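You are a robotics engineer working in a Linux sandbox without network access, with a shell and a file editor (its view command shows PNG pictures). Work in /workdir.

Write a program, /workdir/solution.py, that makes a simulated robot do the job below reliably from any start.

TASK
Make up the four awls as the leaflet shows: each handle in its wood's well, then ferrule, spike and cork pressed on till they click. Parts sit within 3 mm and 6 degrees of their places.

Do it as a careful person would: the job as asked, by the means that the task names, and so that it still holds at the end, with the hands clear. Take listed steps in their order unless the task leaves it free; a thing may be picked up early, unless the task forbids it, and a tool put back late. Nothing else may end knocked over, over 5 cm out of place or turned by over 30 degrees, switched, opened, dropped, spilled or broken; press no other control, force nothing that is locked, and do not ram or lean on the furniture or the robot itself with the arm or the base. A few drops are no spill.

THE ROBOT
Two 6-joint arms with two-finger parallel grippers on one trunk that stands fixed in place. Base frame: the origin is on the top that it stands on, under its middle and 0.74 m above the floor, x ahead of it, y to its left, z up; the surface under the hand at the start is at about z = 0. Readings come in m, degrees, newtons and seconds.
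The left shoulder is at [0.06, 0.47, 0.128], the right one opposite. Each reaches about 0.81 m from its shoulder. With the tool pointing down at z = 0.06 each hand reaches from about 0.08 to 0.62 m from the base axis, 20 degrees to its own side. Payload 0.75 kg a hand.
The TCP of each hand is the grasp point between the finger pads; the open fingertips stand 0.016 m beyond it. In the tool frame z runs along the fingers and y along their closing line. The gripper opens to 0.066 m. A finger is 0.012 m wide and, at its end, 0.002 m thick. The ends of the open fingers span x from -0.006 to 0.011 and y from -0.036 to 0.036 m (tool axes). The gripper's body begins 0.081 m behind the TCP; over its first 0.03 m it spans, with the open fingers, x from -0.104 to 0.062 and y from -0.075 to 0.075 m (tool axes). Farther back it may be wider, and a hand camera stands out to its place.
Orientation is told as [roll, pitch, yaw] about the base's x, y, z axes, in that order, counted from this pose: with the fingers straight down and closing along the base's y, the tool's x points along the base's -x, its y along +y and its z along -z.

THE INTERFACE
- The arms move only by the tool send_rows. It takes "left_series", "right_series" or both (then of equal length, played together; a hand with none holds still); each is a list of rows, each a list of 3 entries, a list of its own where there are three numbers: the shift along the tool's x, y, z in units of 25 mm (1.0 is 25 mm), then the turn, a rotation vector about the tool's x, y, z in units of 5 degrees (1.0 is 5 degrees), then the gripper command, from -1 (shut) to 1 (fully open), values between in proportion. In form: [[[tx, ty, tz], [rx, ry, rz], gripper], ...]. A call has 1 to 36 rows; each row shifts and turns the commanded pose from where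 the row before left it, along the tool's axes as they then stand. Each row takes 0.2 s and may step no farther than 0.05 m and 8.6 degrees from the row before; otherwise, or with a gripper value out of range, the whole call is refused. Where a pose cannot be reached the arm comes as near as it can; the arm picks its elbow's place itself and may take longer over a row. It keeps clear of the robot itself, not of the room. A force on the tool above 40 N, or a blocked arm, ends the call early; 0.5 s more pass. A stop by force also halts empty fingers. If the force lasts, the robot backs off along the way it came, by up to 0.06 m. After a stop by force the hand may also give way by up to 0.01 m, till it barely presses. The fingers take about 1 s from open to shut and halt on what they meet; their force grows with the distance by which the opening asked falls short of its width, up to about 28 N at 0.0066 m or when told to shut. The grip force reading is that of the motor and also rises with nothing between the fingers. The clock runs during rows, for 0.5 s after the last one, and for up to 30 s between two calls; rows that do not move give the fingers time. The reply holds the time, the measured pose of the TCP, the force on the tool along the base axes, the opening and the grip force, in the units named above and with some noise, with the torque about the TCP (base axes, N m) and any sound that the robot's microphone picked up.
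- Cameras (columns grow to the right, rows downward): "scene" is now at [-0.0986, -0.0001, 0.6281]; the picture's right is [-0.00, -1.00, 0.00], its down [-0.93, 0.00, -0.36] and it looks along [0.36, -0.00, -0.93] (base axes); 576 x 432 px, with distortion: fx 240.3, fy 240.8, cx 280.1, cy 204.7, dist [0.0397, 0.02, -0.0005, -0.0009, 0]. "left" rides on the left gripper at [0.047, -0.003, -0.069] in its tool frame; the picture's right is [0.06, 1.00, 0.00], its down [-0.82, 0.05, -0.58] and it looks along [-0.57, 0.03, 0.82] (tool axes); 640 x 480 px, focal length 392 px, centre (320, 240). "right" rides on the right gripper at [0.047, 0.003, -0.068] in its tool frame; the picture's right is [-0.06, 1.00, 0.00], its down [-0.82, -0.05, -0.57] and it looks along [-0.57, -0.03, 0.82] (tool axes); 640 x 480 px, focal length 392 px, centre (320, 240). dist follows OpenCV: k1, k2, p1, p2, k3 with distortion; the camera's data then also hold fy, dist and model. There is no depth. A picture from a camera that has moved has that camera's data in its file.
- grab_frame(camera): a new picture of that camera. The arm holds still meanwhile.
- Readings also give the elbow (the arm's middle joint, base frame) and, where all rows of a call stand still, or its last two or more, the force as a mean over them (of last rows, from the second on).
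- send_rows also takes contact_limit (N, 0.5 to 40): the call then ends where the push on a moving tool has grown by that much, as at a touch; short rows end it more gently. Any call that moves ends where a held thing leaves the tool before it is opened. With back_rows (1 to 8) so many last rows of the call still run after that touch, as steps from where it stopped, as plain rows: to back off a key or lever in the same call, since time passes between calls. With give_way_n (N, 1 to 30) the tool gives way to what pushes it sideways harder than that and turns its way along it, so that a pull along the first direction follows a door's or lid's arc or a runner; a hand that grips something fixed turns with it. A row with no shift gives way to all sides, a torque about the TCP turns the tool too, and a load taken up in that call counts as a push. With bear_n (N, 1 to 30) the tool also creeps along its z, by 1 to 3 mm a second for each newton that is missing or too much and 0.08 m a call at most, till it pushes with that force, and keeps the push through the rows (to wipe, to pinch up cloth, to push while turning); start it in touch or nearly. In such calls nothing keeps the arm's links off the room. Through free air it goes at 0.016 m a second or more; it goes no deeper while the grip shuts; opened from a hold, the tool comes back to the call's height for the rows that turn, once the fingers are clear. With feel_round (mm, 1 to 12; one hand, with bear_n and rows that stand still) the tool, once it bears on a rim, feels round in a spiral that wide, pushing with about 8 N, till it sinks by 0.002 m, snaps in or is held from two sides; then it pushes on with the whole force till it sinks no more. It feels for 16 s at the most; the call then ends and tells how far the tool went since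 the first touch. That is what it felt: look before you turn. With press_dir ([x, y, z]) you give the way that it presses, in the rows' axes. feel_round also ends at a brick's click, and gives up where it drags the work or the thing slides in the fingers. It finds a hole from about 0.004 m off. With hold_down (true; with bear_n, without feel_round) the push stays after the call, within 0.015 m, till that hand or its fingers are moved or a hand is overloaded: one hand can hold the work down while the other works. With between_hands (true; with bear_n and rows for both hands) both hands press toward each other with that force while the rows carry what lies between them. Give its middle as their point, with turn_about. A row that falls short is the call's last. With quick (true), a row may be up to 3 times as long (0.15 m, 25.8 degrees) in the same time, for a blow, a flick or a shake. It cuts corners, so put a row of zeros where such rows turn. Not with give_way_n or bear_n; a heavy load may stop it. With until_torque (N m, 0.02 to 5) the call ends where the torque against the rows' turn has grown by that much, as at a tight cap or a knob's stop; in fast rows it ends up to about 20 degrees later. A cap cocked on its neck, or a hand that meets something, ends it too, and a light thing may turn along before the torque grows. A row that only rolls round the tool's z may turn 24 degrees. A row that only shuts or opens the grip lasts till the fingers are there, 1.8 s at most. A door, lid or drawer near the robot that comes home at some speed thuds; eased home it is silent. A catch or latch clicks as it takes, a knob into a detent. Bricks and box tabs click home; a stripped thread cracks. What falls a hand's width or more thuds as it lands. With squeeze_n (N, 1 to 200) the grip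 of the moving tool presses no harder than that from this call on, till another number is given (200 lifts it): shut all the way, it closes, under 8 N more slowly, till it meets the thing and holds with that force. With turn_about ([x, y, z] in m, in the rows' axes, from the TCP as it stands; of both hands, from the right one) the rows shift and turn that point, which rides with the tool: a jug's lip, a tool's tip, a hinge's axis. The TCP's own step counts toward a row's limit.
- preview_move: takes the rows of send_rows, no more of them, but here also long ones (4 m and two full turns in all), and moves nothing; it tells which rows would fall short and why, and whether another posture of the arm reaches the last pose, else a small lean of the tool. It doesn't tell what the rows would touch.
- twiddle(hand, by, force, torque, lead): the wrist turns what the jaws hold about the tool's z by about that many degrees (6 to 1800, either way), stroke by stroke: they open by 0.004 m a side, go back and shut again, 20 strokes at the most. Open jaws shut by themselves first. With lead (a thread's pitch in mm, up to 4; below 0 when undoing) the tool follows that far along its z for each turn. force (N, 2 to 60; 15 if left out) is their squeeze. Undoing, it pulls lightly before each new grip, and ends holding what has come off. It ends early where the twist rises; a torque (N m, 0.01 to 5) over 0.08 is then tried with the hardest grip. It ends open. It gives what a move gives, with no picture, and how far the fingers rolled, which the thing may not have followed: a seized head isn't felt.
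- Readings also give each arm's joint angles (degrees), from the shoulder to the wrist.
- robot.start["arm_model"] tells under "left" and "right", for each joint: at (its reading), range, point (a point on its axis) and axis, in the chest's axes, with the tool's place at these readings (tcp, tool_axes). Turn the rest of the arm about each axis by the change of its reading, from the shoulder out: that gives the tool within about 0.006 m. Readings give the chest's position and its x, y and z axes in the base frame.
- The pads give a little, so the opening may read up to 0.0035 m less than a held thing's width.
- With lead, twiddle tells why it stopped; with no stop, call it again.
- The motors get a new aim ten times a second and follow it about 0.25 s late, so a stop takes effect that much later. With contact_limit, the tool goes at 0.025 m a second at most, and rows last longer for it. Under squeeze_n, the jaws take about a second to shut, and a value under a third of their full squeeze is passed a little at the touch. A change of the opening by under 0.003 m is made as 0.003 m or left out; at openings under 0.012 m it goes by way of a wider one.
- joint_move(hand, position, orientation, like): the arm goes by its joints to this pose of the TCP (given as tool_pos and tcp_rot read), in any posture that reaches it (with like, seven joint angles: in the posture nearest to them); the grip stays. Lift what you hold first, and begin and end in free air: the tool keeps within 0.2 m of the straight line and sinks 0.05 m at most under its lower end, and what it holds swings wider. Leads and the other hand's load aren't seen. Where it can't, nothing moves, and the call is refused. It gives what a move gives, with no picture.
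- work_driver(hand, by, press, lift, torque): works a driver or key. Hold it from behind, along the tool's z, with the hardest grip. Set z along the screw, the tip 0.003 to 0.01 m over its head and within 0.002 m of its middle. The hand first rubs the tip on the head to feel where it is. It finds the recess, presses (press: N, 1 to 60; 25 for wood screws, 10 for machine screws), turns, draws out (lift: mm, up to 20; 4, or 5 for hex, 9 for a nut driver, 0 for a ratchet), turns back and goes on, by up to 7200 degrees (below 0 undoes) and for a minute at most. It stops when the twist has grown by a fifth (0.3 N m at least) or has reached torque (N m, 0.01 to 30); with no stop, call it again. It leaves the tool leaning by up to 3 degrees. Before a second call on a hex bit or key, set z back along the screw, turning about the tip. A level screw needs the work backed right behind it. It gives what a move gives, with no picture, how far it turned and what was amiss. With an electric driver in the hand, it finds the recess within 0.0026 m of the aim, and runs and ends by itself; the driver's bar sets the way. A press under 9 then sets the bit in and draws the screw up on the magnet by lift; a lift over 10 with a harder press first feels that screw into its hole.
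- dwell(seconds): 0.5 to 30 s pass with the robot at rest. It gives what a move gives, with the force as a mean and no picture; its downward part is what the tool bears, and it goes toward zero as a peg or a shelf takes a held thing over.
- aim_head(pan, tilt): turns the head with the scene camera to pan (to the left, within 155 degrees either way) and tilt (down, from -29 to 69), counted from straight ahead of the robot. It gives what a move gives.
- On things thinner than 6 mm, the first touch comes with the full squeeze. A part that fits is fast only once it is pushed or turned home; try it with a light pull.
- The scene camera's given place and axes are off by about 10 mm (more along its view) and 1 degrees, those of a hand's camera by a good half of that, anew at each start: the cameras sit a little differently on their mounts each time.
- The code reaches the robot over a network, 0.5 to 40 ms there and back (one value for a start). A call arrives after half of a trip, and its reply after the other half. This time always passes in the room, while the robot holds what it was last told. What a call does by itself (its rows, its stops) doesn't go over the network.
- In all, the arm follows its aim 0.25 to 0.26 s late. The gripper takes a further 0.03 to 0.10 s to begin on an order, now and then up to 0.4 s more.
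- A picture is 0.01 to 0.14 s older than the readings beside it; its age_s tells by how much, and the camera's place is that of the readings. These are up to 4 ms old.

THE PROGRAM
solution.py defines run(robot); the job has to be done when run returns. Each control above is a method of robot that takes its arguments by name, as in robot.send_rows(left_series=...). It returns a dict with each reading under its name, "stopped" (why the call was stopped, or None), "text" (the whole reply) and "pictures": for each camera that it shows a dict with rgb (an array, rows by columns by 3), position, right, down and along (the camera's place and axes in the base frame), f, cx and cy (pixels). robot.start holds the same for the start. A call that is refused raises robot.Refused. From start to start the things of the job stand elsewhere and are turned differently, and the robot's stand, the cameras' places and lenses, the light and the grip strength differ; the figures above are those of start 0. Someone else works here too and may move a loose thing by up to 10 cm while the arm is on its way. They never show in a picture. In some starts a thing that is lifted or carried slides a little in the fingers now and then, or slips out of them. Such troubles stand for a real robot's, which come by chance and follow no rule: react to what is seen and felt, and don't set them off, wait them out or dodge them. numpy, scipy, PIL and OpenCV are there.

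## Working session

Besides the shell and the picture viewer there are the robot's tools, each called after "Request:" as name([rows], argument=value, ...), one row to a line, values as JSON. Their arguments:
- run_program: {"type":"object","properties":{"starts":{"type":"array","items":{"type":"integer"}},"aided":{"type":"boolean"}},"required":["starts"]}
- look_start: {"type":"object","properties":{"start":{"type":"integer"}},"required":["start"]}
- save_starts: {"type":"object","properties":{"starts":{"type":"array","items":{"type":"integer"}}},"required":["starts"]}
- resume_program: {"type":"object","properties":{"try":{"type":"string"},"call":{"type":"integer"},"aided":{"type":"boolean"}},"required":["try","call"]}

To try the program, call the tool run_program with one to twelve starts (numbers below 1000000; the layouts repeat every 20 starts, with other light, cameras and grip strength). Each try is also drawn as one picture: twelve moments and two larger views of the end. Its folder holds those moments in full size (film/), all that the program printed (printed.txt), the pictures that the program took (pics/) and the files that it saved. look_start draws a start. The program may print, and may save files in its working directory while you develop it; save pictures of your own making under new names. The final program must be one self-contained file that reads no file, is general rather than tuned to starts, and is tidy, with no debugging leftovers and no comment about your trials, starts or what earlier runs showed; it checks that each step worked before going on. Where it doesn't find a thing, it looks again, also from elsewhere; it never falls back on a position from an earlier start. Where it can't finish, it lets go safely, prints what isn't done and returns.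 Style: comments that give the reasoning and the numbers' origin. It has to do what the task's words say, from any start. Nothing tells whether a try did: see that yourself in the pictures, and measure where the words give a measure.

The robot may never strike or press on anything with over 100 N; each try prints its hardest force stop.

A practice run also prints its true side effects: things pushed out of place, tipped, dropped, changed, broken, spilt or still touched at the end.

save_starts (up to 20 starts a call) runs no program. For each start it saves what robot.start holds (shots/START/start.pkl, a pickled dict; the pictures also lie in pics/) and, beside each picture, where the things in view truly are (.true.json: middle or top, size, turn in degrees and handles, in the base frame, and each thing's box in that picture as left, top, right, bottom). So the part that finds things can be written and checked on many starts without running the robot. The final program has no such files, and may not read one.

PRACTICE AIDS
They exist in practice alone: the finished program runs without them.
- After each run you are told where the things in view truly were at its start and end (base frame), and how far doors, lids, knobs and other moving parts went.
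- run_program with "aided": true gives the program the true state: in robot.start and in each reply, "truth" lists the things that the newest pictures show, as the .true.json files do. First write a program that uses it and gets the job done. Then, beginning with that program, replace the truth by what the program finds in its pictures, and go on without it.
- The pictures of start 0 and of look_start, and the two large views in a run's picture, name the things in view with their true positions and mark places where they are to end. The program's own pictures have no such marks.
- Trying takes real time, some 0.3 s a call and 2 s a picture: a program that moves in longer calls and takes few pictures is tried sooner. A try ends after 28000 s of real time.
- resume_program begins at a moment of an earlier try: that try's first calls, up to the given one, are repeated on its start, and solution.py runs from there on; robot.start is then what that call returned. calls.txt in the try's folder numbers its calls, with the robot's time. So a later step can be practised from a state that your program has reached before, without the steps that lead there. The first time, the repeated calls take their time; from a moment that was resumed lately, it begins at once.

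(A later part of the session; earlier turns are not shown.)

```bash
cd /workdir && cat src/g_bench.py
```

```text
# ---------------------------------------------------------------- what is on the table

def grid(*axes):
    return np.stack(np.meshgrid(*axes, indexing="ij"), -1).reshape(-1, len(axes))


class Bench:
    """What is known of the table, and the looking that keeps it up to date."""

    def __init__(self, robot):
        self.robot, self.calibration, self.parts = robot, Calibration(), []
        self.arms = [Arm(robot, side, self.calibration) for side in ("left", "right")]
        self.rack = self.calibration.rack
        self.leaflet = Body(LEAFLET, np.eye(4), self.rack)
        self.room = Room(self.arms, [], self.parts)
        self.woods = []  # as the wells' labels name them
        self.last_place = {}  # for each kind, where one was last missed
        self.spike_dropped = False
        # The block and what stands in it, for as long as its place is not known.
        self.block = Part(HOLDER, np.eye(4))
        self.stock = [self.block] + [Part(SPIKES, pose(hole), self.block) for hole in BLOCK_HOLES]

    def of_kind(self, kind):
        return [part for part in self.parts if part.kind is kind]

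    def loose(self):
        """The parts that stand or lie on the table."""
        return [part for part in self.parts if part.parent is None and part is not self.block]

    def wanting(self, kind):
        """The awls whose next part is of this kind."""
        return [handle for handle in self.of_kind(HANDLES)
                if handle.seated and sum(part.clicked for part in self.riders(handle)) == STEPS.index(kind) - 1]

    def riders(self, body):
        """The parts that are this body or ride on it."""
        return [part for part in self.parts if part.rides_on(body)]

    def company(self, base):
        """The awl that a part is put on, with all that is on it: the fingers have to come close to those."""
        return self.riders(base) if getattr(base, "kind", None) is HANDLES else []

    def blockers(self, arm):
        return [arm.hand] + self.room.fixtures + self.parts

    def socket(self, handle):
        """The pose, on the rack, of a handle that stands in its wood's well."""
        return pose(WELLS[self.woods.index(handle.wood)] - UP * HANDLES.entry)

    def forget(self, part):
        self.last_place[part.kind] = part.middle
        note('forget', part.kind.name, part.middle / MM)  #D
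        if part is self.block:
            self.stock = self.riders(part)
        self.spike_dropped |= part.kind is SPIKES
        for rider in self.riders(part):
            self.parts.remove(rider)

    # ---- getting to know the robot and the rack

    def draw_back(self):
        """Straight back toward the shoulders is safe whatever stands ahead."""
        for arm in self.arms:
            arm.slide(arm.chain.shoulder + 0.24 * heading(arm.q[0]) + 0.15 * UP - arm.hand.T[:3, 3], step=0.03)
            arm.get_in_step()

    def prepare(self):
        """Finds the rack and the leaflet, calibrates the arms and reads the labels."""
        for arm in self.arms:
            self.room.park(arm)
        for pan, tilt in ((0, 60), (0, 68), (15, 55), (-15, 55), (0, 45)):
            self.robot.aim_head(pan=pan, tilt=tilt)
            shot = self.robot.grab_frame(camera="scene")["pictures"]["scene"]
            found = find_rack(Picture(shot, Body(None, camera_pose(shot))))
            if found:
                break
        else:
            raise Setback("the rack and the leaflet were not found")
        self.calibration.place_rack(found[0])
        self.leaflet.T = found[1]
        self.room.fixtures = [self.rack, self.leaflet, Body(WALLS, pose(found[1][:3, 3] * [1, 0, 1]), self.rack)]
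        likeness = sum(self.calibrate(arm) for arm in self.arms)
        orders = sorted((likeness[range(4), order].sum(), order) for order in permutations(range(4)))
        if orders[-1][0] - orders[-2][0] < 0.5:
            raise Setback("the labels could not be read")
        self.woods = [list(WOODS)[k] for k in orders[-1][1]]
        self.calibration.fix_rack()
        note('woods', self.woods, 'rack', self.calibration.x[24:] * [1e3, 1e3, 1e3, 57.3], 'leaflet', self.leaflet.T[:3, 3] / MM)  #D

    def calibrate(self, arm):
        """Finds the fingers in the hand's camera, then views the rack from postures as unlike each other
        as can be. Returns what the labels look like in those views."""
        for azimuth, lean in ((0, 0), (-30, -20), (-60, 0), (20, -20)):
            self.room.travel(arm, pose(arm.chain.shoulder + [0.2, 0, 0.14], attitude(arm.outward * azimuth * DEG, lean * DEG)))
            if arm.find_fingers(arm.picture()):
                break
        else:
            raise Setback("the fingers were not found in the hand's picture")
        azimuth, lean, distance, along = grid(np.arange(-110, 31, 14), np.arange(-30, 41, 10), (0.22, 0.26, 0.3, 0.34), (0, 0.05, 0.1)).T
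        R = attitude(arm.outward * azimuth * DEG, lean * DEG)
        sight = R @ unit(arm.camera.T[:3, 2] - 0.25 * arm.camera.T[:3, 1])  # passes clear of the fingertips
        target = apply(self.rack.T, np.outer(arm.outward * along, [0, 1, 0]) - [0.01, 0, 0])
        T = pose(target - sight * distance[:, None] - R @ arm.camera.T[:3, 3], R)
        q = arm.solve(T)
        usable = (arm.spare(q).min(1) > 3 * DEG) & (T[:, 2, 3] > 0.16) & (sight[:, 2] < -0.5)
        usable[usable] = self.room.clearance(arm, q[usable], arm.WIDEST, landing=True) > 0.05
        novelty, likeness, seen = np.minimum(1, 1.2 - np.abs(lean) / 60), np.zeros((4, 4)), 0
        for _ in range(14):
            k = np.where(usable, novelty - 3 * distance - along, -np.inf).argmax()
            novelty = np.minimum(novelty if seen else 1, length(q - q[k]))
            usable[k] = False
            self.room.travel(arm, T[k])
            picture = arm.picture()
            before = arm.hand.T  #D
            if self.calibration.update(arm, picture, [arm.hand]):
                likeness += read_labels(picture, self.rack, [arm.hand])
                seen += 1
            note('cal', arm.side, seen, azimuth[k], lean[k], distance[k], twist_to(before, arm.hand.T) * TW)  #D
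            if seen == 7:
                break
        if seen < 3:
            raise Setback("the rack was not found in the hand's pictures")
        return likeness

    # ---- looking

    def look(self, arm):
        """A picture from where the hand is. The first in a posture that shows the rack corrects the hand's pose."""
        picture = arm.picture()
        if not arm.corrected:
            before = arm.hand.T  #D
            self.calibration.update(arm, picture, self.blockers(arm))
            note('look', arm.side, arm.corrected, twist_to(before, arm.hand.T) * TW)  #D
        return picture

    def refit(self, body, picture, arm, expected, doubt, slack=0.0, reaches=(6, 4, 3, 2, 2), least=25):
        """Fits a body together with the parts that ride on it, if need be after sliding it by up to slack. A poor fit
        leaves it where it was. Returns the share of the outline that was found, or None if too little is in view."""
        kept, blockers = body.T, self.blockers(arm)
        views = [(picture, part) for part in [body] + [part for part in self.parts if part.parent is body]]

        def attempt():
            qualities, covariance = fit(views, [(body, expected, doubt)], blockers, reaches)
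            count, found, close = np.sum([q.count * np.array([1, q.share, q.closeness]) for q in qualities], axis=0)
            return Quality(found / max(count, 1), count, close / max(count, 1)), body.T, covariance

        quality, T, covariance = attempt()
        if slack and quality.share < 0.9 and len(picture.outline(body, blockers)[0]) > 3 * least:
            body.T = kept
            body.world = picture.search(body, blockers, slack * picture.f / length(body.middle - picture.eye), blur=2)[1]
            again = attempt()
            note('  slid', body.kind.name, quality.share, again[0].share)  #D
            if again[0].closeness > quality.closeness + 0.05:
                quality, T, covariance = again
        good = quality.count >= least and quality.share > 0.5
        body.T, body.covariance = (T, covariance) if good else (kept, np.linalg.inv(doubt))
        return quality.share if quality.count >= least else None

    def notice(self, arm, picture, keen):
        """Brings the loose things up to date with a picture."""
        self.refit(self.leaflet, picture, arm, self.leaflet.world, spread([3, 4, 0.01], [0.01, 0.01, 0.5]), 0, (12, 6, 3, 2), 40)
        loose = [part for part in self.parts if part.parent is None]
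        # A block that is out of place is left to be found anew.
        shown = [block for block in self.of_kind(HOLDER) if (self.see_block(arm, picture, block) or 1) > 0.82]
        known = [arm.hand] + self.room.fixtures + [part for part in self.parts if part.parent or part in shown]
        backdrop = Backdrop(picture, known, self.room.robot_balls(arm))
        for part in loose:
            seen, stands_out, _ = backdrop.within(part)
            if seen > 0.5 and stands_out < 0.25 and backdrop.in_range(part.middle, picture.eye):
                self.forget(part)
        kinds = (HOLDER, HANDLES, CORKS, FERRULES) + (SPIKES,) * self.spike_dropped
        for part in backdrop.discover(kinds, known, keen):
            self.enter(part)
            if part.kind is HOLDER:
                self.see_block(arm, picture, self.block)

    def enter(self, new):
        """Adds a thing that was seen, or takes it for a known one. A nearer view counts for more."""
        if new.kind is HOLDER:  # it looks the same either way round
            self.block.T = new.T @ pose(R=about(Z, np.pi * (self.block.T[:3, 0] @ new.T[:3, 0] < 0)))
            self.parts += self.stock
            self.stock = []
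            for part in self.loose():  # a corner of it can pass for a cork
                if BLOCK.solids[0].distance(apply(inverse(new.T), part.middle)) < 4 * MM:
                    self.parts.remove(part)
            note('block', new.middle / MM, azimuth_of(self.block.T[:3, 0]) / DEG, np.r_[new.dbg[0], new.dbg[1], new.dbg[3]])  #D
            return
        for old in self.loose():
            apart = length(old.middle - new.middle)
            same = old.kind is new.kind and old.wood == new.wood and (old.wood or apart < 0.014)
            if same or (apart < 0.014 and new.range > old.range):
                if same and (new.range < old.range + 0.08 or apart > 0.014):
                    old.T, old.range = new.T, new.range
                return
            if apart < 0.014:
                self.forget(old)
        self.parts.append(new)
        note('new', new.kind.name, new.wood, new.middle / MM, new.upright, np.r_[new.dbg[0], new.dbg[1], new.dbg[3]])  #D

    def see_block(self, arm, picture, block):
        """The block stands on the table, so any height that the fit gives it is the hand's error in this posture."""
        block.settle()
        scale = picture.f * MM / length(block.middle - picture.eye)  # pixels per mm
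        return self.refit(block, picture, arm, block.T, spread([3, 3, 1], [0.2, 0.2, 2]), 0.04, (max(6, 4 * scale), 6, 4, 3, 2, 2), 20)

    def see_awl(self, arm, picture, handle):
        """A handle stands upright on its flat foot, with about a millimetre of play in its well. Its pose also takes up
        the hand's error, which is larger where the rack has not been seen. The pictures from one posture add up."""
        if handle in arm.sighted:
            doubt = np.linalg.inv(handle.covariance + np.linalg.inv(spread([0.3, 0.3, 0.15], 0.06)))
        else:
            handle.T = self.socket(handle)
            for part in self.riders(handle):
                if part.clicked:
                    part.T = pose(UP * part.kind.home)
            doubt = spread([0.8, 0.8, 0.3], 0.2) if arm.corrected else spread([1.5, 1.5, 1], 0.35)
        arm.sighted.add(handle)
        return self.refit(handle, picture, arm, handle.world, doubt, 4 * MM, (5, 4, 3, 2, 2), 12)

    def see_base(self, arm, picture, base):
        return self.see_block(arm, picture, base) if base.kind is HOLDER else self.see_awl(arm, picture, base)

    def see(self, arm, part, far):
        """Looks at a part that the hand is coming for, and from afar also at what is around it."""
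        picture = self.look(arm)
        if far:
            self.notice(arm, picture, keen=True)
        if part not in self.parts:
            raise Setback(f"the {part.kind.name} was gone")
        if part.parent is None:
            blockers = self.blockers(arm)
            if far:
                part.T = picture.search(part, blockers, 6 * MM * picture.f / length(part.middle - picture.eye))[1]
            share, part.range = part.fit_on_table(picture, blockers).share, 0.2
        elif part.kind is HANDLES:
            share = self.see_awl(arm, picture, part)
        else:
            base = self.see_base(arm, picture, part.parent)
            share = self.refit(part, picture, arm, part.world, spread([0.4, 0.4, 0.3], 0.7), 4 * MM)
            note('base', base, 'part', share, (part.T[:3, 3]) / MM, part.T[:2, 2] / DEG)  #D
            if not far and share is not None:  # it was there a moment ago
                share = max(share, base or 0)
        note('see', part.kind.name, share)  #D
        part.doubts = part.doubts + 1 if share is not None and share < 0.5 else 0
        # A part that sits in something hardly gets away, so it takes more views to give it up.
        if part.doubts > (2 if part.parent else 0):
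            self.forget(part)
        if part.doubts:
            raise Setback(f"the {part.kind.name} was not seen")

    def see_held(self, arm, picture):
        """Fits the part between the fingers. It can only shift between the pads and turn about their closing line.
        Each fit starts from the hold, lest errors add up; a part that has left it is sought further down and turned."""
        part, axes = arm.held, arm.hand.T[:3, :3]
        pad, part.T = apply(arm.hand.T, PAD), part.hold
        held = part.world
        doubt = spread([0.7, 0.4, 0.9], [0.6, 0.7, 0.6], axes, pad - held[:3, 3])
        share = self.refit(part, picture, arm, held, doubt, 2.5 * MM, (7 if part.kind is SPIKES else 4, 4, 3, 2, 2))
        if share is not None and (share < 0.7 or length(part.world[:3, 3] - held[:3, 3]) > 2.5 * MM):
            first, part.T = part.T, part.hold
            guesses = [pose(pad - UP * sunk * MM, turn(axes[:, 1] * angle * DEG)) @ pose(-pad) @ held
                       for sunk in range(-3, 13, 3) for angle in range(-24, 25, 4)]
            part.world = picture.search(part, self.blockers(arm), 12, guesses, blur=2)[1]
            slides = np.array([np.r_[5 * MM * UP, 0, 0, 0], 6 * DEG * np.r_[np.cross(axes[:, 1], held[:3, 3] - pad), axes[:, 1]]])
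            again = self.refit(part, picture, arm, held, np.linalg.inv(np.linalg.inv(doubt) + slides.T @ slides)) or 0
            note('held searched', share, again)  #D
            if again > (share - 0.05 if share >= 0.7 else share + 0.1):
                part.hold, share = part.T, again
            else:
                part.T = first
        note('held', share, twist_to(held, part.world) * TW)  #D
        return share

    def search(self, enough, near=None, most=45):
        """Takes one view after another, each showing most of what has been seen least, until enough()."""
        if enough():
            return True
        cells = np.pad(grid(np.arange(-0.06, 0.63, 0.015), np.arange(-0.48, 0.54, 0.015)), ((0, 0), (0, 1)), constant_values=0.008)
        weights = np.exp(-(length(cells - self.rack.T[:3, 3]) / 0.45) ** 2)
        if near is not None:
            weights = 0.05 * weights + np.exp(-(length((cells - near)[:, :2]) / 0.12) ** 2)
        views = [view for arm in self.arms for view in self.views(arm, cells)]
        shows = np.array([seen for _, _, seen in views], float)
        for count in range(most):
            effort = np.array([np.abs(arm.solve(T) - arm.q).max() for arm, T, _ in views])
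            k = (shows @ weights / (2.5 + effort)).argmax()
            arm, T, seen = views[k]
            weights[seen] *= 0.04
            shows[k] = 0
            arm.set_opening(arm.WIDEST, wait=False)
            self.room.travel(arm, T)
            self.notice(arm, self.look(arm), keen=near is not None or count >= 10)
            if enough():
                return True
        return False

    def views(self, arm, cells):
        """Poses from which a hand can look down on the table, and the cells that each shows."""
        radius, bearing, swing, lean = grid((0.2, 0.3, 0.4, 0.5), np.arange(-72, 5, 15), np.arange(-120, 121, 40), (-25, 0)).T
        bearing = arm.outward * bearing * DEG
        T = pose(arm.chain.shoulder * [1, 1, 0] + radius[:, None] * heading(bearing) + 0.22 * UP, attitude(bearing + swing * DEG, lean * DEG))
        T = T[arm.spare(arm.solve(T)).min(1) > 0]
        T = T[self.room.clearance(arm, arm.solve(T), arm.WIDEST, landing=True) > 0.04]
        fingers, bases = finger_shape(0.05), self.room.robot_balls(arm, False)
        for hand in T:
            camera = hand @ arm.camera.T
            local = apply(inverse(camera), cells)
            seen = (np.abs(local[:, :2]) < local[:, 2:] * [0.72, 0.52]).all(1) & Backdrop.in_range(cells, camera[:3, 3])
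            seen &= (length(cells[:, None] - bases[:, :3]) > bases[:, 3]).all(1)
            # Against a wall of its own colour a cork does not show: the table has to be what lies behind it.
            behind = camera[:3, 3] + (cells + 0.015 * UP - camera[:3, 3]) * camera[2, 3] / (camera[2, 3] - 0.023)
            for body, places in product([Body(fingers, hand)] + self.room.solids, (cells, behind)):
                seen[seen] = ~body.hides(camera[:3, 3], places[seen])
            yield arm, hand, seen
```

```bash
cd /workdir && cat src/f_find.py
```

```text
# ---------------------------------------------------------------- finding things

class Kind:
    """What a sort of thing is like. Measures are given in mm along its axis, from its foot.

    colour: the middle and half the range of what Backdrop measures on it. areas: the least and the
    most that it covers in a view (square mm). balls: (station, radius) of balls that cover it.
    lying: the height of its foot's middle and the slope of its axis (degrees) when on its side.
    station, width: where it is gripped, and the opening that is read there. entry, home: the height
    over the handle's foot at which its foot meets the awl (or the well), and at which it is seated."""

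    def __init__(self, name, shape, colour, areas, balls=(), lying=None, station=0, width=0, entry=0, home=0):
        self.name, self.shape, self.colour, self.areas, self.lying = name, shape, np.array(colour), areas, lying
        self.balls = np.array([[0, 0, s, r] for s, r in balls]).reshape(-1, 4) * MM
        self.station, self.width, self.entry, self.home = np.array([station, width, entry, home]) * MM
        self.middle = np.vstack(shape.pieces).mean(0)
        self.opening = self.width + 0.014  # on the way to it and from it

    def fits(self, opening):
        """Whether shut fingers that read this opening can have it between them."""
        return abs(opening - self.width) < min(2.5 * MM, self.width / 2)

    def on_side(self, place, azimuth):
        """Lying on the table with its middle over a place and its top toward the azimuth."""
        R = about(Z, azimuth) @ about(Y, (90 - self.lying[1]) * DEG)
        return pose([*(place - R @ self.middle)[:2], self.lying[0] * MM], R)

    def rests(self, picture, pixel):
        """The ways in which it can rest on the table with its middle at a pixel: first those in
        which it is laid out, then those in which it may end after a fall."""
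        place = picture.on_level(pixel, self.middle[2]) * [1, 1, 0]
        if self is HOLDER:
            return [[pose(place, about(Z, a)) for a in np.radians(np.arange(-90, 90, 8))]]
        azimuths = np.radians(np.arange(0, 360 if self is HANDLES else 180, 4 if self is SPIKES else 18))
        lying = [self.on_side(picture.on_level(pixel, self.lying[0] * MM), a) for a in azimuths]
        return [lying] if self is SPIKES else [lying, [pose(place)]] if self is CORKS else [[pose(place)], lying]


HANDLES = Kind("handle", HANDLE, [(0, 0.5, 0), (0.8, 0.4, 0.5)], (500, 9000),
               [(12, 18.5), (28, 18.5), (44, 14.5), (60, 13), (74, 9)], (17, -4), 75, 11.5, 22.2, 0)
FERRULES = Kind("ferrule", FERRULE, [(-0.15, 0.33, -0.4), (0.37, 0.08, 0.24)], (50, 900), [(7, 10.5)], (8.4, 0), 9, 15.8, 80, 66)
SPIKES = Kind("spike", SPIKE, [(0, 0.2, 0), (1, 0.2, 0.2)], (100, 900), [(s, 4) for s in range(2, 92, 8)], (2.5, 0), 40, 3.7, 80, 56)
CORKS = Kind("cork", CORK, [(0.54, 0.34, -0.24), (0.26, 0.08, 0.08)], (120, 1300), [(6, 10.5), (18, 10)], (8.7, -2), 16, 14.6, 148, 133)
STEPS = (HANDLES, FERRULES, SPIKES, CORKS)  # in the leaflet's order
HOLDER = Kind("spike block", BLOCK, [(0.55, 0.38, -0.28), (0.3, 0.12, 0.12)], (4500, 20000))
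WOODS = {"BLACKWOOD": (-0.7, 0.21, -0.02), "BOXWOOD": (0.54, 0.37, -0.57), "PADAUK": (0.25, 0.9, -0.2), "PURPLEHEART": (-0.22, 0.63, 0.37)}
TABLE_LO, TABLE_HI = np.array([-0.1, -0.5]), np.array([0.68, 0.56])  # the part of the table that the arms reach


class Part(Body):
    """A thing of the job. Its parent is the hand that holds it, or the block or handle that it sits in."""

    def __init__(self, kind, T, parent=None):
        super().__init__(kind.shape, T, parent)
        self.kind, self.wood, self.seated, self.clicked = kind, None, False, False
        self.hold = None  # its pose in the hand, as gripped
        self.range = 0  # how far off the camera was that placed it; a poor view counts as farther
        self.presses = 0  # how often it has been pressed with the full force
        self.doubts = 0  # how many pictures in a row have not shown it where it should be

    @property
    def middle(self):
        return apply(self.world, self.kind.middle)

    @property
    def upright(self):
        return self.world[2, 2] > np.cos(20 * DEG)

    def balls(self, T):
        return np.c_[apply(T, self.kind.balls[:, :3]), self.kind.balls[:, 3]]

    def attach(self, parent):
        T, self.parent = self.world, parent
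        self.world = T

    def settle(self):
        """Puts it exactly on the table, standing or lying."""
        if self.upright:
            self.T = pose(self.middle * [1, 1, 0], about(Z, azimuth_of(self.T[:3, 0])))
        else:
            self.T = self.kind.on_side(self.middle, azimuth_of(self.T[:3, 2]))

    def fit_on_table(self, picture, blockers):
        """Lays its outline on the picture's edges. Lying, it is tried both ways round; the block, at places along its length."""
        guesses, results = [self.T], []
        if self.kind is HOLDER:
            guesses += [self.T @ pose([0, shift * MM, 0]) for shift in (-20, -10, 10, 20)]
        if not self.upright and self.kind in (CORKS, SPIKES):
            guesses.append(self.kind.on_side(self.middle, azimuth_of(-self.T[:3, 2])))
        for self.T in guesses:
            doubt = spread([4, 4, 0.6], [0.5, 0.5, 10])
            if not self.upright:
                doubt = spread([4, 4, 0.6], [5, 5 if self.kind is HANDLES else 1.5, 12], about(Z, azimuth_of(self.T[:3, 2])))
            scale = picture.f * MM / length(self.middle - picture.eye)  # pixels per mm
            reaches = (10,) * (self.kind is HOLDER) + (max(4, 2 * scale), 3, 2, 2)
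            results.append((fit([(picture, self)], [(self, self.T, doubt)], blockers, reaches)[0][0], self.T))
        quality, self.T = max(results, key=lambda result: result[0].closeness)
        self.settle()
        return quality


class Backdrop:
    """Sorts a picture's pixels into bare table, known bodies, and what stands out from the table."""

    def __init__(self, picture, bodies, balls):
        self.picture = picture
        grid = np.stack(np.meshgrid(*[np.arange(1.5, n, 4) for n in picture.size]), -1)
        spots = picture.on_level(grid.reshape(-1, 2), 0)
        rays = unit(picture.rays(grid.reshape(-1, 2)))
        free = (rays[:, 2] < -0.35) & ((spots[:, :2] > TABLE_LO) & (spots[:, :2] < TABLE_HI)).all(1)
        for *centre, radius in balls:
            free &= length(np.cross(rays, centre - picture.eye)) > radius
        for body in bodies:
            free[free] = ~body.hides(picture.eye, spots[free])
        free = cv2.erode(free.reshape(grid.shape[:2]).astype(np.uint8), np.ones((3, 3), np.uint8))
        self.free = cv2.resize(free, tuple(picture.size), interpolation=cv2.INTER_NEAREST)
        # Brightness of red, and red and blue against green, as logarithms: shadows leave the last two alone.
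        shade = np.log(cv2.GaussianBlur(picture.rgb, (0, 0), 0.8) + 10)
        colour = shade[..., [0, 0, 2]] - shade[..., 1:2] * np.float32([0, 1, 1])
        self.colour = colour - (np.median(colour[self.free > 0][::7], 0) if self.free.any() else 0)
        dark = np.clip(-self.colour[..., 0] - 0.4, 0, 0.3) / 4  # blackwood has little colour
        self.thing = np.clip((length(self.colour[..., 1:]) + dark - 0.06) / 0.14, 0, 1).astype(np.float32)

    def window(self, shape, T, margin):
        pixels, depth = self.picture.project(apply(T, np.vstack(shape.pieces)))
        corner = np.floor(pixels.min(0)).astype(int) - margin
        return corner, np.ceil(pixels.max(0)).astype(int) + margin - corner

    def crop(self, image, corner, size):
        return cv2.warpAffine(image, np.c_[np.eye(2), -corner], tuple(size), flags=cv2.INTER_NEAREST)

    def match(self, shape, T, reach):
        """Slides the silhouette over the picture. The score is how much it covers of things, less how
        much there is of them in a rim around it. Returns the best score and the pose for it."""
        corner, size = self.window(shape, T, 6)
        inside = self.picture.silhouette(shape, T, corner, size)
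        rim = cv2.dilate(inside, np.ones((11, 11), np.uint8)) - cv2.dilate(inside, np.ones((3, 3), np.uint8))
        free = self.crop(self.free, corner - reach, size + 2 * reach).astype(np.float32)
        thing = self.crop(self.thing, corner - reach, size + 2 * reach) * free
        (inner, seen), (outer, rim_seen) = [[cv2.matchTemplate(image, mask.astype(np.float32), cv2.TM_CCORR) / mask.sum()
                                             for image in (thing, free)] for mask in (inside, rim)]
        score = inner / np.maximum(seen, 0.75) - outer / np.maximum(rim_seen, 0.3) - 0.1 * (1 - seen)
        _, best, _, at = cv2.minMaxLoc(score)
        middle = apply(T, np.vstack(shape.pieces).mean(0))
        return best, shifted(T, self.picture.on_level(self.picture.project(middle)[0] + at - reach, middle[2]) - middle)

    def within(self, body):
        """The share of the body that is in view, how much of that stands out, and its colour."""
        corner, size = self.window(body.shape, body.world, 2)
        if size.max() > 2000:
            return 0, 0, np.zeros(3)
        inside = self.picture.silhouette(body.shape, body.world, corner, size) > 0
        seen = inside & (self.crop(self.free, corner, size) > 0)
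        if not seen.any():
            return 0, 0, np.zeros(3)
        return seen.sum() / inside.sum(), self.crop(self.thing, corner, size)[seen].mean(), np.median(self.crop(self.colour, corner, size)[seen], 0)

    def explain(self, body):
        mask = self.picture.silhouette(body.shape, body.world, np.zeros(2), self.picture.size)
        self.free[cv2.dilate(mask, np.ones((5, 5), np.uint8)) > 0] = 0

    def blobs(self):
        """Middles, half sizes (pixels) and areas (square mm, across the line of sight) of what stands out."""
        mask = cv2.morphologyEx(((self.thing > 0.7) & (self.free > 0)).astype(np.uint8), cv2.MORPH_OPEN, np.ones((3, 3), np.uint8))
        _, _, stats, middles = cv2.connectedComponentsWithStats(mask)
        for box, middle in zip(stats[1:], middles[1:]):
            place = self.picture.on_level(middle, 0.01)
            area = box[4] * (self.picture.project(place)[1] / self.picture.f / MM) ** 2
            if area > 50 and self.in_range(place if area < 1000 else self.picture.on_level(middle, 0.035), self.picture.eye):
                yield middle, box[2:4] // 2, area

    @staticmethod
    def in_range(places, eye):
        """Small parts are told apart up to 0.45 m away, and looking down by 35 degrees or more."""
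        return length(places - eye) < min(0.45, eye[2] / np.sin(35 * DEG))

    def recognise(self, kind, guesses, reach, blockers):
        """Tries these poses for a thing. Returns a merit and the thing, if silhouette, colour and edges
        agree. The mat's own pale flecks score up to 0.7 as small parts."""
        score, T = max((self.match(kind.shape, T, reach) for T in guesses), key=lambda result: result[0])
        part = Part(kind, T)
        seen, _, colour = self.within(part)
        if seen < 0.65 or score < (0.68 if kind in (FERRULES, CORKS) else 0.55) + (1 - seen) / 2:
            return 0, None
        if (np.abs(colour - kind.colour[0]) > 1.8 * kind.colour[1]).any():
            return 0, None
        quality = part.fit_on_table(self.picture, blockers)
        if kind is HANDLES:  # light changes the brightness more than the hue
            misfit, part.wood = min((length((colour - WOODS[wood]) * [0.5, 1, 1]), wood) for wood in WOODS)
            if misfit > 0.3:
                return 0, None
        part.range = length(part.middle - self.picture.eye) + 1 - seen
        part.dbg = (score, seen, colour, quality)  #D
        least = 0.9 if kind is HOLDER else 0.6  # slid along its length, the block still has 0.8 of its edges right
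        return (score + quality.closeness, part) if quality.share > least and score + quality.share > 1.45 else (0, None)

    def discover(self, kinds, blockers, keen):
        """The things that explain the blobs. The largest go first, since they may touch smaller ones.
        A keen look also allows for things that have fallen over."""
        found, tried = [], []
        while len(tried) < 30:
            fresh = [blob for blob in self.blobs() if all(length(blob[0] - other) > 2 for other in tried)]
            if not fresh:
                break
            pixel, half, area = max(fresh, key=lambda blob: blob[2])
            tried.append(pixel)
            best, thing = 0, None
            for kind in kinds:
                if kind.areas[0] < area < kind.areas[1] and (thing is None or thing.kind is CORKS):
                    for fallen, guesses in enumerate(kind.rests(self.picture, pixel)):
                        if not fallen or (keen and best < 1.6):
                            merit, part = self.recognise(kind, guesses, 4 + half // 2, blockers + found)
                            if merit - 0.25 * fallen > max(best, 1.1):
                                best, thing = merit - 0.25 * fallen, part
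                                part.range += 0.3 * fallen
            if thing:
                found.append(thing)
                self.explain(thing)
        return found


def lettering(word, size):
    ink = cv2.putText(np.zeros((120, 900), np.uint8), word, (10, 90), cv2.FONT_HERSHEY_SIMPLEX, 3, 255, 12)
    x, y, width, height = cv2.boundingRect(ink)
    return cv2.resize(ink[y:y + height, x:x + width].astype(np.float32), size, interpolation=cv2.INTER_AREA)


def read_labels(picture, rack, blockers):
    """For each well, how like each wood's name its label is; zeros where the label is not in clear view."""
    likeness = np.zeros((4, 4))
    x, y = np.meshgrid(*[np.arange(half - 0.8 * MM, 0.8 * MM - half, -0.25 * MM) for half in LABEL_HALF], indexing="ij")
    for k, well in enumerate(WELLS):
        points = apply(rack.T, well + np.c_[x.ravel() + LABEL_AT[0], y.ravel(), 0 * x.ravel()])
        pixels, depth = picture.project(points)
        if picture.inside(pixels).all() and depth.max() < 0.36 and not any(b.hides(picture.eye, points[::7]).any() for b in blockers):
            grey = picture.sample(pixels.reshape(*x.shape, 2)).mean(2)
            ink = np.clip(1 - grey / np.percentile(grey, 85), 0, 1)
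            columns, rows = (np.flatnonzero(inked >= 0.4 * inked.max()) for inked in (ink.max(0), ink.mean(1)))
            ink = cv2.GaussianBlur(ink[rows[0]:rows[-1] + 1, columns[0]:columns[-1] + 1], (0, 0), 1)
            for j, word in enumerate(WOODS):
                model = cv2.GaussianBlur(lettering(word, ink.shape[::-1]), (0, 0), 2)
                likeness[k, j] = cv2.matchTemplate(ink, model, cv2.TM_CCOEFF_NORMED)[0, 0]
    return likeness


def find_rack(picture):
    """The rack and the leaflet behind it, roughly, from the head's picture: the rack is the bar of pale
    wood that best fills a box of its size. Returns None if there is none."""
    cell = 2 * MM
    x, y = np.meshgrid(np.arange(0.6, 0.05, -cell), np.arange(0.45, -0.45, -cell), indexing="ij")
    shade = np.log(picture.sample(picture.project(np.stack([x, y, 0 * x + RACK_HEIGHT], -1))[0]) + 8)
    red, green, _ = np.moveaxis(shade - np.median(shade, (0, 1)), -1, 0)
    wood = np.clip((red - green) / 0.4, 0, 1) * np.clip(red / 0.6, 0, 1)
    down, across = (np.mgrid[:185, :185] - 92) * cell
    results = []
    for yaw in np.radians(np.arange(-20, 21, 2)):
        beyond = np.maximum(np.abs(across * np.cos(yaw) - down * np.sin(yaw)) - 0.145, np.abs(across * np.sin(yaw) + down * np.cos(yaw)) - 0.04)
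        inside, rim = beyond < 0, (beyond >= 0) & (beyond < 0.02)
        _, score, _, (u, v) = cv2.minMaxLoc(cv2.filter2D(wood, -1, inside / inside.sum() - rim / rim.sum()))
        results.append((score, pose([x[v, u], y[v, u], RACK_HEIGHT], about(Z, yaw))))
    score, T = max(results, key=lambda result: result[0])
    rack = Body(RACK, T)
    rack.T = picture.search(rack, [], 10, [T @ pose([0.012, 0, 0], about(Z, a * DEG)) for a in (-2, 0, 2)], blur=1.2)[1]
    leaflet = Body(LEAFLET, pose([0.16, 0, -RACK_HEIGHT]), rack)
    sure, leaflet.world = picture.search(leaflet, [], 50, [leaflet.world @ pose(R=about(Z, a * DEG)) for a in range(-8, 9, 2)], blur=2)
    for body in (rack, leaflet):
        level = body.world.copy()
        level[2, 3] = RACK_HEIGHT if body is rack else 0
        fit([(picture, body)], [(body, level, spread([20, 20, 0.1], [0.1, 0.1, 3]))], [], (6, 4, 3, 2, 2) if body is leaflet else (3, 2, 2))
    return (rack.T, leaflet.T) if score > 0.3 and sure > 0.5 else None
```

```bash
cd /workdir && cat t_cmd.py && ls runs | tail -12 && cat dips.py && cat dev.py && cat lg.sh sb.sh t_tr.py
```

```text
from dev import *
def bias(log,arm):
    A=[];y=[];w=[]; side=arm.side
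    for n in frames(log):
        name,kw,rep=log[n]
        if kw['camera']!=side or log[n-1][0]!='send_rows' or side+'_series' not in log[n-1][1]: continue
        T=rd(log[n-1][2],side); Tp=camera_pose(rep['pictures'][side])@inverse(rd(log[0][2],side)@inverse(rd(log[0][2],side))@inverse(rd(log[0][2],side))@camera_pose(log[0][2]['pictures'][side]))
        tw=twist_to(T,Tp); A.append(np.c_[np.eye(3),T[:3,:3]]); y.append(tw[:3]); w.append(tw[3:])
    A=np.vstack(A); return np.r_[np.linalg.lstsq(A,np.ravel(y),rcond=None)[0][:3],np.linalg.lstsq(A,np.ravel(w),rcond=None)[0][:3]]
def rd(rep,side): return pose(rep[side+'_tool_pos'],Rotation.from_euler('xyz',rep[side+'_tcp_rot'],degrees=True).as_matrix()@attitude(0,0))
def table(run,s):
    log=getlog(run); arm=load(run,200).bench.arms[s]; side=arm.side; b=bias(log,arm); rows=[]; C=None
    for n in sorted(log):
        name,kw,rep=log[n]
        if name=='joint_move' and kw['hand']==side:
            C=pose(kw['position'],Rotation.from_euler('xyz',kw['orientation'],degrees=True).as_matrix()@attitude(0,0)); prev=None
        elif name=='send_rows' and side+'_series' in kw and C is not None:
            Cs=[]
            for t,r,g in kw[side+'_series']: C=C@pose(np.array(t)*0.025,turn(np.array(r)*5*DEG)); Cs.append(C)
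            if rep['stopped']: C=None; continue
            q=arm.chain.solve(nudged(rd(rep,side),b)); qc=arm.chain.solve(np.array(Cs)); mid,half=arm.band(q)
            if prev is not None: rows.append(dict(n=n,q=q,qc=qc,mid=mid,half=half,prev=prev,f=rep[side+'_force'],C=C))
            prev=q
    return rows,b,arm
if __name__=='__main__':
  np.set_printoptions(precision=2)
  for run in sys.argv[1:]:
    for s in (0,1):
        rows,b,arm=table(run,s); R=np.array([(r['qc'][-1]-r['mid'])/DEG for r in rows if len(r['qc'])>6]); print(run,s,'b',b*TW)
        for part in np.array_split(R,4): print('    ',np.median(part,0),'mad',np.median(np.abs(part-np.median(part,0)),0))
032_start0
032_start1
033_start0
033_start1
034_start0
034_start2
034_start6
034_start8
035_start10
035_start16
035_start3
035_start8
import sys,re
for d in sys.argv[1:]:
    print('==',d); out=''
    for l in open('runs/%s/printed.txt'%d):
        w=l.replace('[',' ').replace(']',' ').split()
        if len(w)>2 and w[1]=='plan': out+='\n%s %s %s %s:'%(w[0],w[2][:5],w[6][0],w[8])
        if len(w)>2 and w[1]=='dipped' and w[2]!='seen': out+=' {%s|%s %s %s}'%(w[2],w[4],w[5],w[6])
        if len(w)>2 and w[1]=='SETBACK': out+=' X'
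    print('\n'.join(x[:210] for x in out.split('\n') if 'handl' not in x or x.count('{')!=1))
import pickle, glob, json, sys, time
from montage import *
exec(''.join(open(f).read() for f in sorted(glob.glob('/workdir/src/[a-y]_*.py'))))
exec(open('/workdir/devhook.py').read())
np.set_printoptions(precision=2, suppress=True, linewidth=190, floatmode='fixed')
TW=np.array([1e3,1e3,1e3,57.3,57.3,57.3])
def overlay(pic,bodies,blockers,crop=None,zoom=1,gain=1.0,flip=True):
    im=np.clip(pic.rgb[:,:,::-1]*gain,0,255).astype('u1'); o=np.zeros(2)
    if crop is not None:
        (u,v),h=crop; u=int(np.clip(u,h,pic.size[0]-h)); v=int(np.clip(v,h,pic.size[1]-h)); im=im[v-h:v+h,u-h:u+h]; o=np.array([u-h,v-h])
    im=cv2.resize(im,None,fx=zoom,fy=zoom,interpolation=cv2.INTER_CUBIC)
    for b,col in zip(bodies,[(0,0,255),(0,255,0),(255,0,255),(255,255,0),(0,255,255)]*9):
        for u in pic.outline(b,blockers)[1]: cv2.circle(im,tuple(int(round(a)) for a in (u-o+.5)*zoom-.5),1 if zoom>2 else 0,col,-1)
    return im[::-1,::-1].copy() if flip else im
def logpic(e):
    hand=Body(finger_shape(e['opening']),e['hand']); cam=Body(None,e['cam'],hand); return Picture(e['shot'],cam),hand
def section(pic,T,half,z0,z1,res=8,gain=1.0):
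    z=T[:3,2]; x=unit(np.cross(z,pic.eye-T[:3,3]))
    u,v=np.meshgrid(np.arange(-half*res,half*res+1)/res,np.arange(z1*res,z0*res-1,-1)/res)
    P=T[:3,3]+u[...,None]*MM*x+v[...,None]*MM*z; px=pic.project(P)[0].astype('f4')
    return np.clip(cv2.remap(pic.rgb,px[...,0],px[...,1],cv2.INTER_CUBIC)[:,:,::-1]*gain,0,255).astype('u1')
def hcat(ims):
    h=max(i.shape[0] for i in ims); return np.hstack([np.pad(i,((0,h-i.shape[0]),(0,4),(0,0))) for i in ims])
def sets():
    return {int(f.split('start')[1].split('/')[0]):pickle.load(open(f,'rb')) for f in sorted(glob.glob('/workdir/runs/02[01]*/pics.pkl'))}
KN={k.name:k for k in (HANDLES,FERRULES,SPIKES,CORKS,HOLDER)}
def rundir(d): return d if '/' in d else '/workdir/runs/'+d
def load(d,n=None,log=False):
    """job at the last checkpoint at or before call n; with log, it can replay on"""
    d=rundir(d); ck=pickle.load(open(d+'/checks.pkl','rb')); k=max(x for x in ck if n is None or x<=n)
    class Start: start={}
    r=Logged(None,pickle.load(open(d+'/log.pkl','rb')),k) if log else Logged(Start,n=k)
    job=r.job=thaw(ck[k],r); return job
def replay(d,n):
    """the job just after it has dealt with call n"""
    job=load(d,n,True); job.robot.stop_at=n+1; DEV['most']=99
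    try: job.work()
    except Abort as e: print('stopped',e)
    return job
def shot(job,log,n):
    """puts the job's arm in the state of picture n of a log, and returns arm and picture"""
    name,kw,rep=log[n]; arm=job.bench.arms[kw['camera']=='right']
    for a in job.bench.arms: a.take(log[max(k for k in log if k<n and 'left_opening' in log[k][2])][2]); a.correct(None)
    class R:
        pending=None; 
        def grab_frame(self,camera):
            r=dict(rep); r['pictures']={k:dict(s,rgb=cv2.imdecode(np.frombuffer(s['rgb'],'u1'),1) if isinstance(s['rgb'],bytes) else s['rgb']) for k,s in rep['pictures'].items()}; return r
    R.n=n; old=arm.robot; arm.robot=R(); pic=arm.picture(); arm.robot=old
    job.bench.calibration.update(arm,pic,job.bench.blockers(arm)); return arm,pic
def getlog(d): return pickle.load(open(rundir(d)+'/log.pkl','rb'))
def frames(log,first=0): return [n for n in log if n>=first and log[n][0]=='grab_frame' and log[n][1]['camera']!='scene']
#!/bin/bash
awk -F'[][]' "\$2>=$2 && \$2<=$3" runs/$1/printed.txt | grep -v "${4:- slid \|look \|approach}" | cut -c1-140
#!/bin/bash
for d in "$@"; do echo == $d; grep -E 'SETBACK|TRUTH|Traceback|Not done|All four|spent|Error|REFUSED' runs/$d/printed.txt | cut -c1-150; grep '!!' runs/$d/printed.txt | grep -v 'snap\|left the tool' | cut -c1-200; done
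from dev import *
run,a,b=sys.argv[1],int(sys.argv[2]),int(sys.argv[3]); names=sys.argv[4:]
log=getlog(run); last=None
for n in log:
    if not a<=n<=b: continue
    tr=log[n][2].get('truth') if log[n][0]=='grab_frame' else None
    if not tr: continue
    out=[(t['name'][:5],(np.array(t['centre'])*1e3).round().astype(int).tolist(),t.get('tilt'),int(round(t['foot_top_z'][0]*1e3))) for t in tr if any(k in t['name'] for k in names) and (t['centre'][2]>0.06 or 'handle' in t['name'])]
    print(n,*out)
```

```bash
cd /workdir && timeout 500 python t_cmd.py 035_start3 035_start8 035_start10 035_start16; python dips.py 035_start3 035_start8 035_start10 035_start16; cat src/b_chain.py src/a_geom.py
```

```text
035_start3 0 b [-0.44 -0.33 -0.16  0.10 -0.05  0.01]
     [ 0.08 -0.25  0.27 -0.09 -0.14  0.28] mad [0.07 0.08 0.18 0.03 0.15 0.14]
     [ 0.06 -0.13  0.15 -0.10 -0.11  0.22] mad [0.05 0.10 0.10 0.07 0.09 0.14]
     [ 0.07 -0.25  0.20 -0.12 -0.04  0.22] mad [0.07 0.12 0.15 0.07 0.07 0.14]
     [0.23 0.07 0.34 0.07 0.13 0.31] mad [0.08 0.28 0.12 0.28 0.13 0.18]
035_start3 1 b [ 0.80  0.30  0.17  0.10 -0.05  0.00]
     [ 0.05 -0.10  0.14 -0.04  0.24  0.20] mad [0.03 0.12 0.14 0.08 0.14 0.16]
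     [ 0.03 -0.15  0.29  0.03  0.16  0.12] mad [0.02 0.11 0.16 0.05 0.12 0.08]
     [ 0.04 -0.22  0.27 -0.02 -0.03  0.06] mad [0.05 0.20 0.18 0.11 0.16 0.19]
     [ 0.04 -0.22  0.30  0.02  0.05  0.13] mad [0.05 0.10 0.16 0.12 0.12 0.18]
035_start8 0 b [ 0.99 -0.44 -0.15  0.03 -0.06  0.03]
     [-0.02 -0.35  0.29 -0.06 -0.10  0.15] mad [0.06 0.11 0.14 0.05 0.11 0.14]
     [-0.03 -0.26  0.41 -0.11 -0.11  0.10] mad [0.03 0.12 0.16 0.06 0.08 0.09]
     [-0.01 -0.33  0.36 -0.07 -0.02  0.06] mad [0.05 0.18 0.17 0.08 0.14 0.18]
     [-0.00 -0.30  0.40 -0.06 -0.08  0.12] mad [0.04 0.19 0.19 0.07 0.11 0.10]
035_start8 1 b [-0.57  0.95  0.13  0.01 -0.07 -0.01]
     [-0.11 -0.14  0.19  0.12  0.08 -0.29] mad [0.06 0.13 0.12 0.18 0.15 0.19]
     [-0.10 -0.26  0.29  0.10  0.00 -0.14] mad [0.09 0.13 0.24 0.06 0.17 0.10]
     [-0.16 -0.26  0.29  0.09  0.03  0.03] mad [0.08 0.12 0.15 0.09 0.16 0.13]
     [-0.13 -0.21  0.24  0.05  0.07 -0.08] mad [0.09 0.22 0.25 0.12 0.11 0.22]
035_start10 0 b [ 0.18 -0.95 -0.14 -0.00  0.00 -0.02]
     [ 0.04 -0.32  0.26  0.01 -0.04  0.14] mad [0.04 0.14 0.07 0.06 0.06 0.11]
     [ 0.01 -0.34  0.38  0.02 -0.01  0.17] mad [0.03 0.17 0.12 0.06 0.09 0.12]
     [ 0.04 -0.33  0.38 -0.02 -0.06  0.19] mad [0.03 0.09 0.20 0.06 0.10 0.13]
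     [ 0.06 -0.30  0.30 -0.05  0.07  0.17] mad [0.06 0.20 0.13 0.11 0.10 0.13]
035_start10 1 b [ 0.21  1.07  0.15 -0.02  0.01 -0.01]
     [-0.03 -0.34  0.74  0.06 -0.31  0.10] mad [0.02 0.19 0.15 0.07 0.14 0.09]
     [-0.03 -0.38  0.86  0.05 -0.23  0.11] mad [0.03 0.17 0.30 0.07 0.26 0.07]
     [-0.03 -0.29  0.96  0.09 -0.29  0.04] mad [0.03 0.21 0.36 0.06 0.27 0.11]
     [-0.05 -0.22  1.13  0.02 -0.61  0.10] mad [0.03 0.17 0.22 0.06 0.27 0.08]
035_start16 0 b [ 0.11  0.73 -0.14 -0.02 -0.11 -0.02]
     [-0.03 -0.07 -0.00 -0.04  0.13  0.05] mad [0.06 0.12 0.06 0.04 0.10 0.14]
     [-0.00 -0.08 -0.04 -0.10  0.19 -0.01] mad [0.04 0.10 0.10 0.05 0.08 0.13]
     [-0.01 -0.11 -0.02 -0.07  0.20 -0.05] mad [0.09 0.11 0.12 0.09 0.14 0.12]
     [-0.03 -0.14  0.03 -0.09  0.07  0.00] mad [0.06 0.16 0.13 0.07 0.16 0.18]
035_start16 1 b [-0.23 -0.86  0.07 -0.02 -0.11 -0.04]
     [ 0.00  0.07 -0.09  0.16  0.01  0.07] mad [0.07 0.15 0.13 0.10 0.14 0.12]
     [-0.01 -0.02 -0.14  0.14  0.17  0.05] mad [0.04 0.20 0.21 0.12 0.18 0.13]
     [-0.02  0.08 -0.05  0.15  0.16  0.13] mad [0.02 0.13 0.17 0.06 0.25 0.12]
     [ 0.01  0.01 -0.10  0.12  0.20  0.18] mad [0.07 0.24 0.19 0.08 0.21 0.17]
== 035_start3

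171 ferru l 0: {0|-0.0 1.2 -9.1}
213 ferru l 5: {0|-0.5 1.3 -8.0}
252 ferru r 20: {0|1.2 2.1 0.2} {0|0.8 1.5 0.3} {1.50|0.7 2.0 0.4} {-1.50|0.3 0.5 -7.2} X
348 ferru l -30: {0|-0.6 0.3 -7.1}
388 spike l 35: {0|-0.3 0.3 -9.0}
427 spike r 25: {0|1.1 1.3 -6.7}
468 spike r 15: {0|-0.0 -0.2 -7.7}
507 spike r 0: {0|1.6 1.6 -0.2} {0|0.9 0.8 -1.6} {1.50|0.6 0.9 -0.1} {-1.50|0.5 0.0 -4.9}
562 cork r -40: {0|0.9 1.3 -8.0} X X X
654 cork r 65: {0|1.5 1.4 -8.7}
698 cork r -95:
718 cork r 55: {0|1.5 1.1 -7.3} X {0|1.2 1.4 -7.4} X X X
823 cork r -60: {0|0.9 0.1 -7.9}
867 cork l -75:
890 cork l -55: {0|1.0 -4.6 8.4} {0|1.5 -4.9 8.0} {1.50|0.9 -4.7 7.1} {-1.50|0.4 -5.0 6.9} {3|1.3 -4.7 6.8} {-3|1.3 -5.1 6.5} X
== 035_start8

165 handl l 5: {0|0.2 0.3 -3.5} {0|0.1 0.7 -8.3}
197 ferru l 5: {0|0.3 0.2 -7.9}
242 ferru l 5: {0|1.2 -0.3 -8.2}
284 ferru l 20: {0|0.5 -0.1 -7.0}
332 ferru l -30: {0|0.3 0.9 -7.2}
377 cork l -70:
398 cork r 125:
424 spike l 40: {0|2.9 -3.7 2.2} {0|-0.1 -0.5 -8.4}
483 spike r 30: {0|0.5 1.1 -6.2}
527 spike r 15: {0|0.4 -0.4 -7.9}
570 spike r 5: {0|-0.3 0.2 -6.4}
609 cork r -45: {0|1.5 1.3 -8.3}
653 cork l -45: {0|1.6 -0.4 -7.5}
694 cork r 55: {0|0.2 2.2 -6.4} X X X X X X X X X
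== 035_start10

182 ferru l 0: {0|-0.2 -0.3 -9.8}
224 ferru r 5: X
236 ferru r 5: {0|1.0 1.4 0.0} {0|0.5 0.7 -7.8} X {0|0.7 2.0 -0.8} {0|1.4 1.7 -0.6} {1.50|1.0 1.8 -0.2} {-1.50|1.3 2.1 0.0} {3|1.1 2.4 0.3} {-3|0.6 2.8 0.3} X {0|-0.1 0.6 -6.1} X
382 ferru l 5: {0|0.1 -0.1 -8.6}
423 ferru l 5: {0|-0.1 -0.4 -9.0}
465 spike l 30: {0|2.5 -3.3 0.8} {0|2.6 -4.1 0.8} {1.50|1.9 -3.2 0.5} {-1.50|0.3 -1.2 -7.3}
536 spike r 30: {0|1.1 1.1 -3.8} X X X
620 spike r 30: {0|1.1 2.3 1.6} {0|1.0 1.8 3.4} {1.50|1.8 2.6 3.8} {-1.50|1.6 2.4 3.4} {3|1.2 1.2 2.8} {-3|1.7 2.7 3.0} X {0|0.7 2.3 1.3} {0|1.1 1.9 1.2} {1.50|0.4 2.7 1.4} {-1.50|1.0 2.6 1.4} {3|0.5 2.5 1.1} {
== 035_start16

111 handl l 0: {0|0.4 0.9 -4.0} {0|-0.7 0.9 -8.1}
190 ferru l -5: {0|-0.1 1.0 -7.6}
229 ferru l 10: {0|0.2 0.5 -7.1}
271 ferru r 0: {0|-0.1 -0.9 -4.8}
315 ferru l 15: {0|0.7 0.4 -7.0}
354 cork l -150:
367 cork l -150:
380 cork l 95:
402 cork l -150:
416 spike r 40: {0|1.3 2.3 2.0} {0|0.7 -0.2 -5.1}
466 spike r 25: {0|0.3 -0.6 -6.1}
507 spike r 10: {0|0.8 -0.8 -1.5} {0|1.5 0.3 0.3} {1.50|1.2 0.7 0.3} {-1.50|0.6 -0.5 -4.4}
563 spike r 0: {0|0.4 -0.5 -0.3} {0|0.4 -0.8 -0.9} {1.50|0.7 -0.1 -1.3} {-1.50|0.5 -0.7 -5.7}
620 cork l -45: {0|0.6 -0.1 -7.8}
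661 cork r -45: {0|1.2 -0.3 -6.1}
704 cork r -60: {0|0.2 -0.3 -7.9}
745 cork l -95:
765 cork l 50: {0|1.5 0.3 -8.1}


# ---------------------------------------------------------------- kinematics

class Chain:
    """One arm, with the lengths of the robot's own model. Its angles are: the bearing of the arm,
    the upper arm's tilt from upright, the elbow's bend, and the wrist's roll, pitch and roll."""

    def __init__(self, model, chest):
        shoulder, elbow, wrist, tcp = np.array([*np.array(model["point"])[[1, 3, 5]], model["tcp"]]) + chest
        self.shoulder = shoulder
        self.upper, self.fore, self.hand = length(elbow - shoulder), length(wrist - elbow), length(tcp - wrist)

    def frames(self, q):
        """The frames that follow each joint, and the places of the elbow and the wrist."""
        frames = [about(Z, q[..., 0])]
        for k, axis in enumerate((Y, Y, Z, Y, Z), 1):
            frames.append(frames[-1] @ about(axis, q[..., k]))
        elbow = self.shoulder + self.upper * frames[1][..., 2]
        return frames, elbow, elbow + self.fore * frames[2][..., 2]

    def forward(self, q):
        frames, _, wrist = self.frames(q)
        return pose(wrist + self.hand * frames[5][..., 2], frames[5])

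    def jacobian(self, q, point):
        """The shift of a point that rides with the tool, and the tool's turn, per joint angle."""
        frames, elbow, wrist = self.frames(q)
        axes = np.array([frame[:, axis] for frame, axis in zip(frames, (Z, Y, Y, Z, Y, Z))])
        places = np.array([self.shoulder, self.shoulder, elbow, wrist, wrist, wrist])
        return np.vstack([np.cross(axes, point - places).T, axes.T])

    def solve(self, T):
        """The angles for a tool pose, elbow up and wrist pitched down. Out of reach, the elbow is straight."""
        to_wrist = T[..., :3, 3] - self.hand * T[..., :3, 2] - self.shoulder
        bend = np.arccos(np.clip((length(to_wrist) ** 2 - self.upper ** 2 - self.fore ** 2) / (2 * self.upper * self.fore), -1, 1))
        tilt = angle_between(to_wrist, UP) - np.arctan2(self.fore * np.sin(bend), self.upper + self.fore * np.cos(bend))
        bearing = azimuth_of(to_wrist)
        R = np.swapaxes(about(Z, bearing) @ about(Y, tilt + bend), -1, -2) @ T[..., :3, :3]
        return np.stack([bearing, tilt, bend, azimuth_of(R[..., 2]), np.arccos(np.clip(R[..., 2, 2], -1, 1)),
                         np.arctan2(R[..., 2, 1], -R[..., 2, 0])], -1)
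from collections import namedtuple
from contextlib import contextmanager, suppress
from itertools import permutations, product

import cv2
import numpy as np
from scipy.ndimage import gaussian_filter1d
from scipy.optimize import linear_sum_assignment
from scipy.spatial import ConvexHull
from scipy.spatial.distance import cdist
from scipy.spatial.transform import Rotation

MM = 1e-3
DEG = np.pi / 180
UP = np.array([0.0, 0.0, 1.0])
Y, Z = 1, 2


class Setback(Exception):
    """A step did not go as meant; the caller looks again and tries anew."""


# ---------------------------------------------------------------- poses (4 x 4 matrices, or stacks of them)

def length(v):
    return np.linalg.norm(v, axis=-1)


def unit(v):
    return v / (length(v)[..., None] + 1e-12)


def turn(rotvec):
    return Rotation.from_rotvec(rotvec).as_matrix()


def about(axis, angle):
    """Turns about the y or z axis."""
    R = np.zeros(np.shape(angle) + (3, 3))
    i, j = (axis + 1) % 3, (axis + 2) % 3
    R[..., axis, axis] = 1
    R[..., i, i] = R[..., j, j] = np.cos(angle)
    R[..., j, i], R[..., i, j] = np.sin(angle), -np.sin(angle)
    return R


def pose(p=(0, 0, 0), R=np.eye(3)):
    T = np.zeros(np.broadcast_shapes(np.shape(p)[:-1], R.shape[:-2]) + (4, 4))
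    T[..., :3, :3], T[..., :3, 3], T[..., 3, 3] = R, p, 1
    return T


def inverse(T):
    back = np.swapaxes(T[..., :3, :3], -1, -2)
    return pose(-(back @ T[..., :3, 3:])[..., 0], back)


def apply(T, points):
    moved = np.asarray(points, float) @ np.swapaxes(T[..., :3, :3], -1, -2)
    return moved + (T[..., None, :3, 3] if T.ndim > 2 and np.ndim(points) > 1 else T[..., :3, 3])


def shifted(T, d):
    return pose(T[..., :3, 3] + d, T[..., :3, :3])


def nudged(T, twist):
    """T shifted by twist[:3] and turned about its own origin by twist[3:]."""
    return pose(T[:3, 3] + twist[:3], turn(twist[3:]) @ T[:3, :3])


def twist_to(A, B):
    """The twist with nudged(A, twist) == B."""
    return np.r_[B[:3, 3] - A[:3, 3], Rotation.from_matrix(B[:3, :3] @ A[:3, :3].T).as_rotvec()]


def angle_between(a, b):
    return np.arctan2(length(np.cross(a, b)), np.sum(a * b, -1))


def rotation_onto(a, b):
    """The least turn that takes the direction a to b."""
    return turn(unit(np.cross(a, b)) * angle_between(a, b))


def nearest_rotation(M):
    u, _, vt = np.linalg.svd(M)
    return u @ vt


def heading(azimuth):
    return about(Z, azimuth)[..., 0]


def azimuth_of(v):
    return np.arctan2(v[..., 1], v[..., 0])


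def attitude(azimuth, lean):
    """Tool axes with a level closing line. The camera looks toward the azimuth; a positive lean
    swings the fingers that way too, so that the camera hangs under the hand."""
    return about(Z, azimuth) @ about(Y, np.pi - np.asarray(lean))
```

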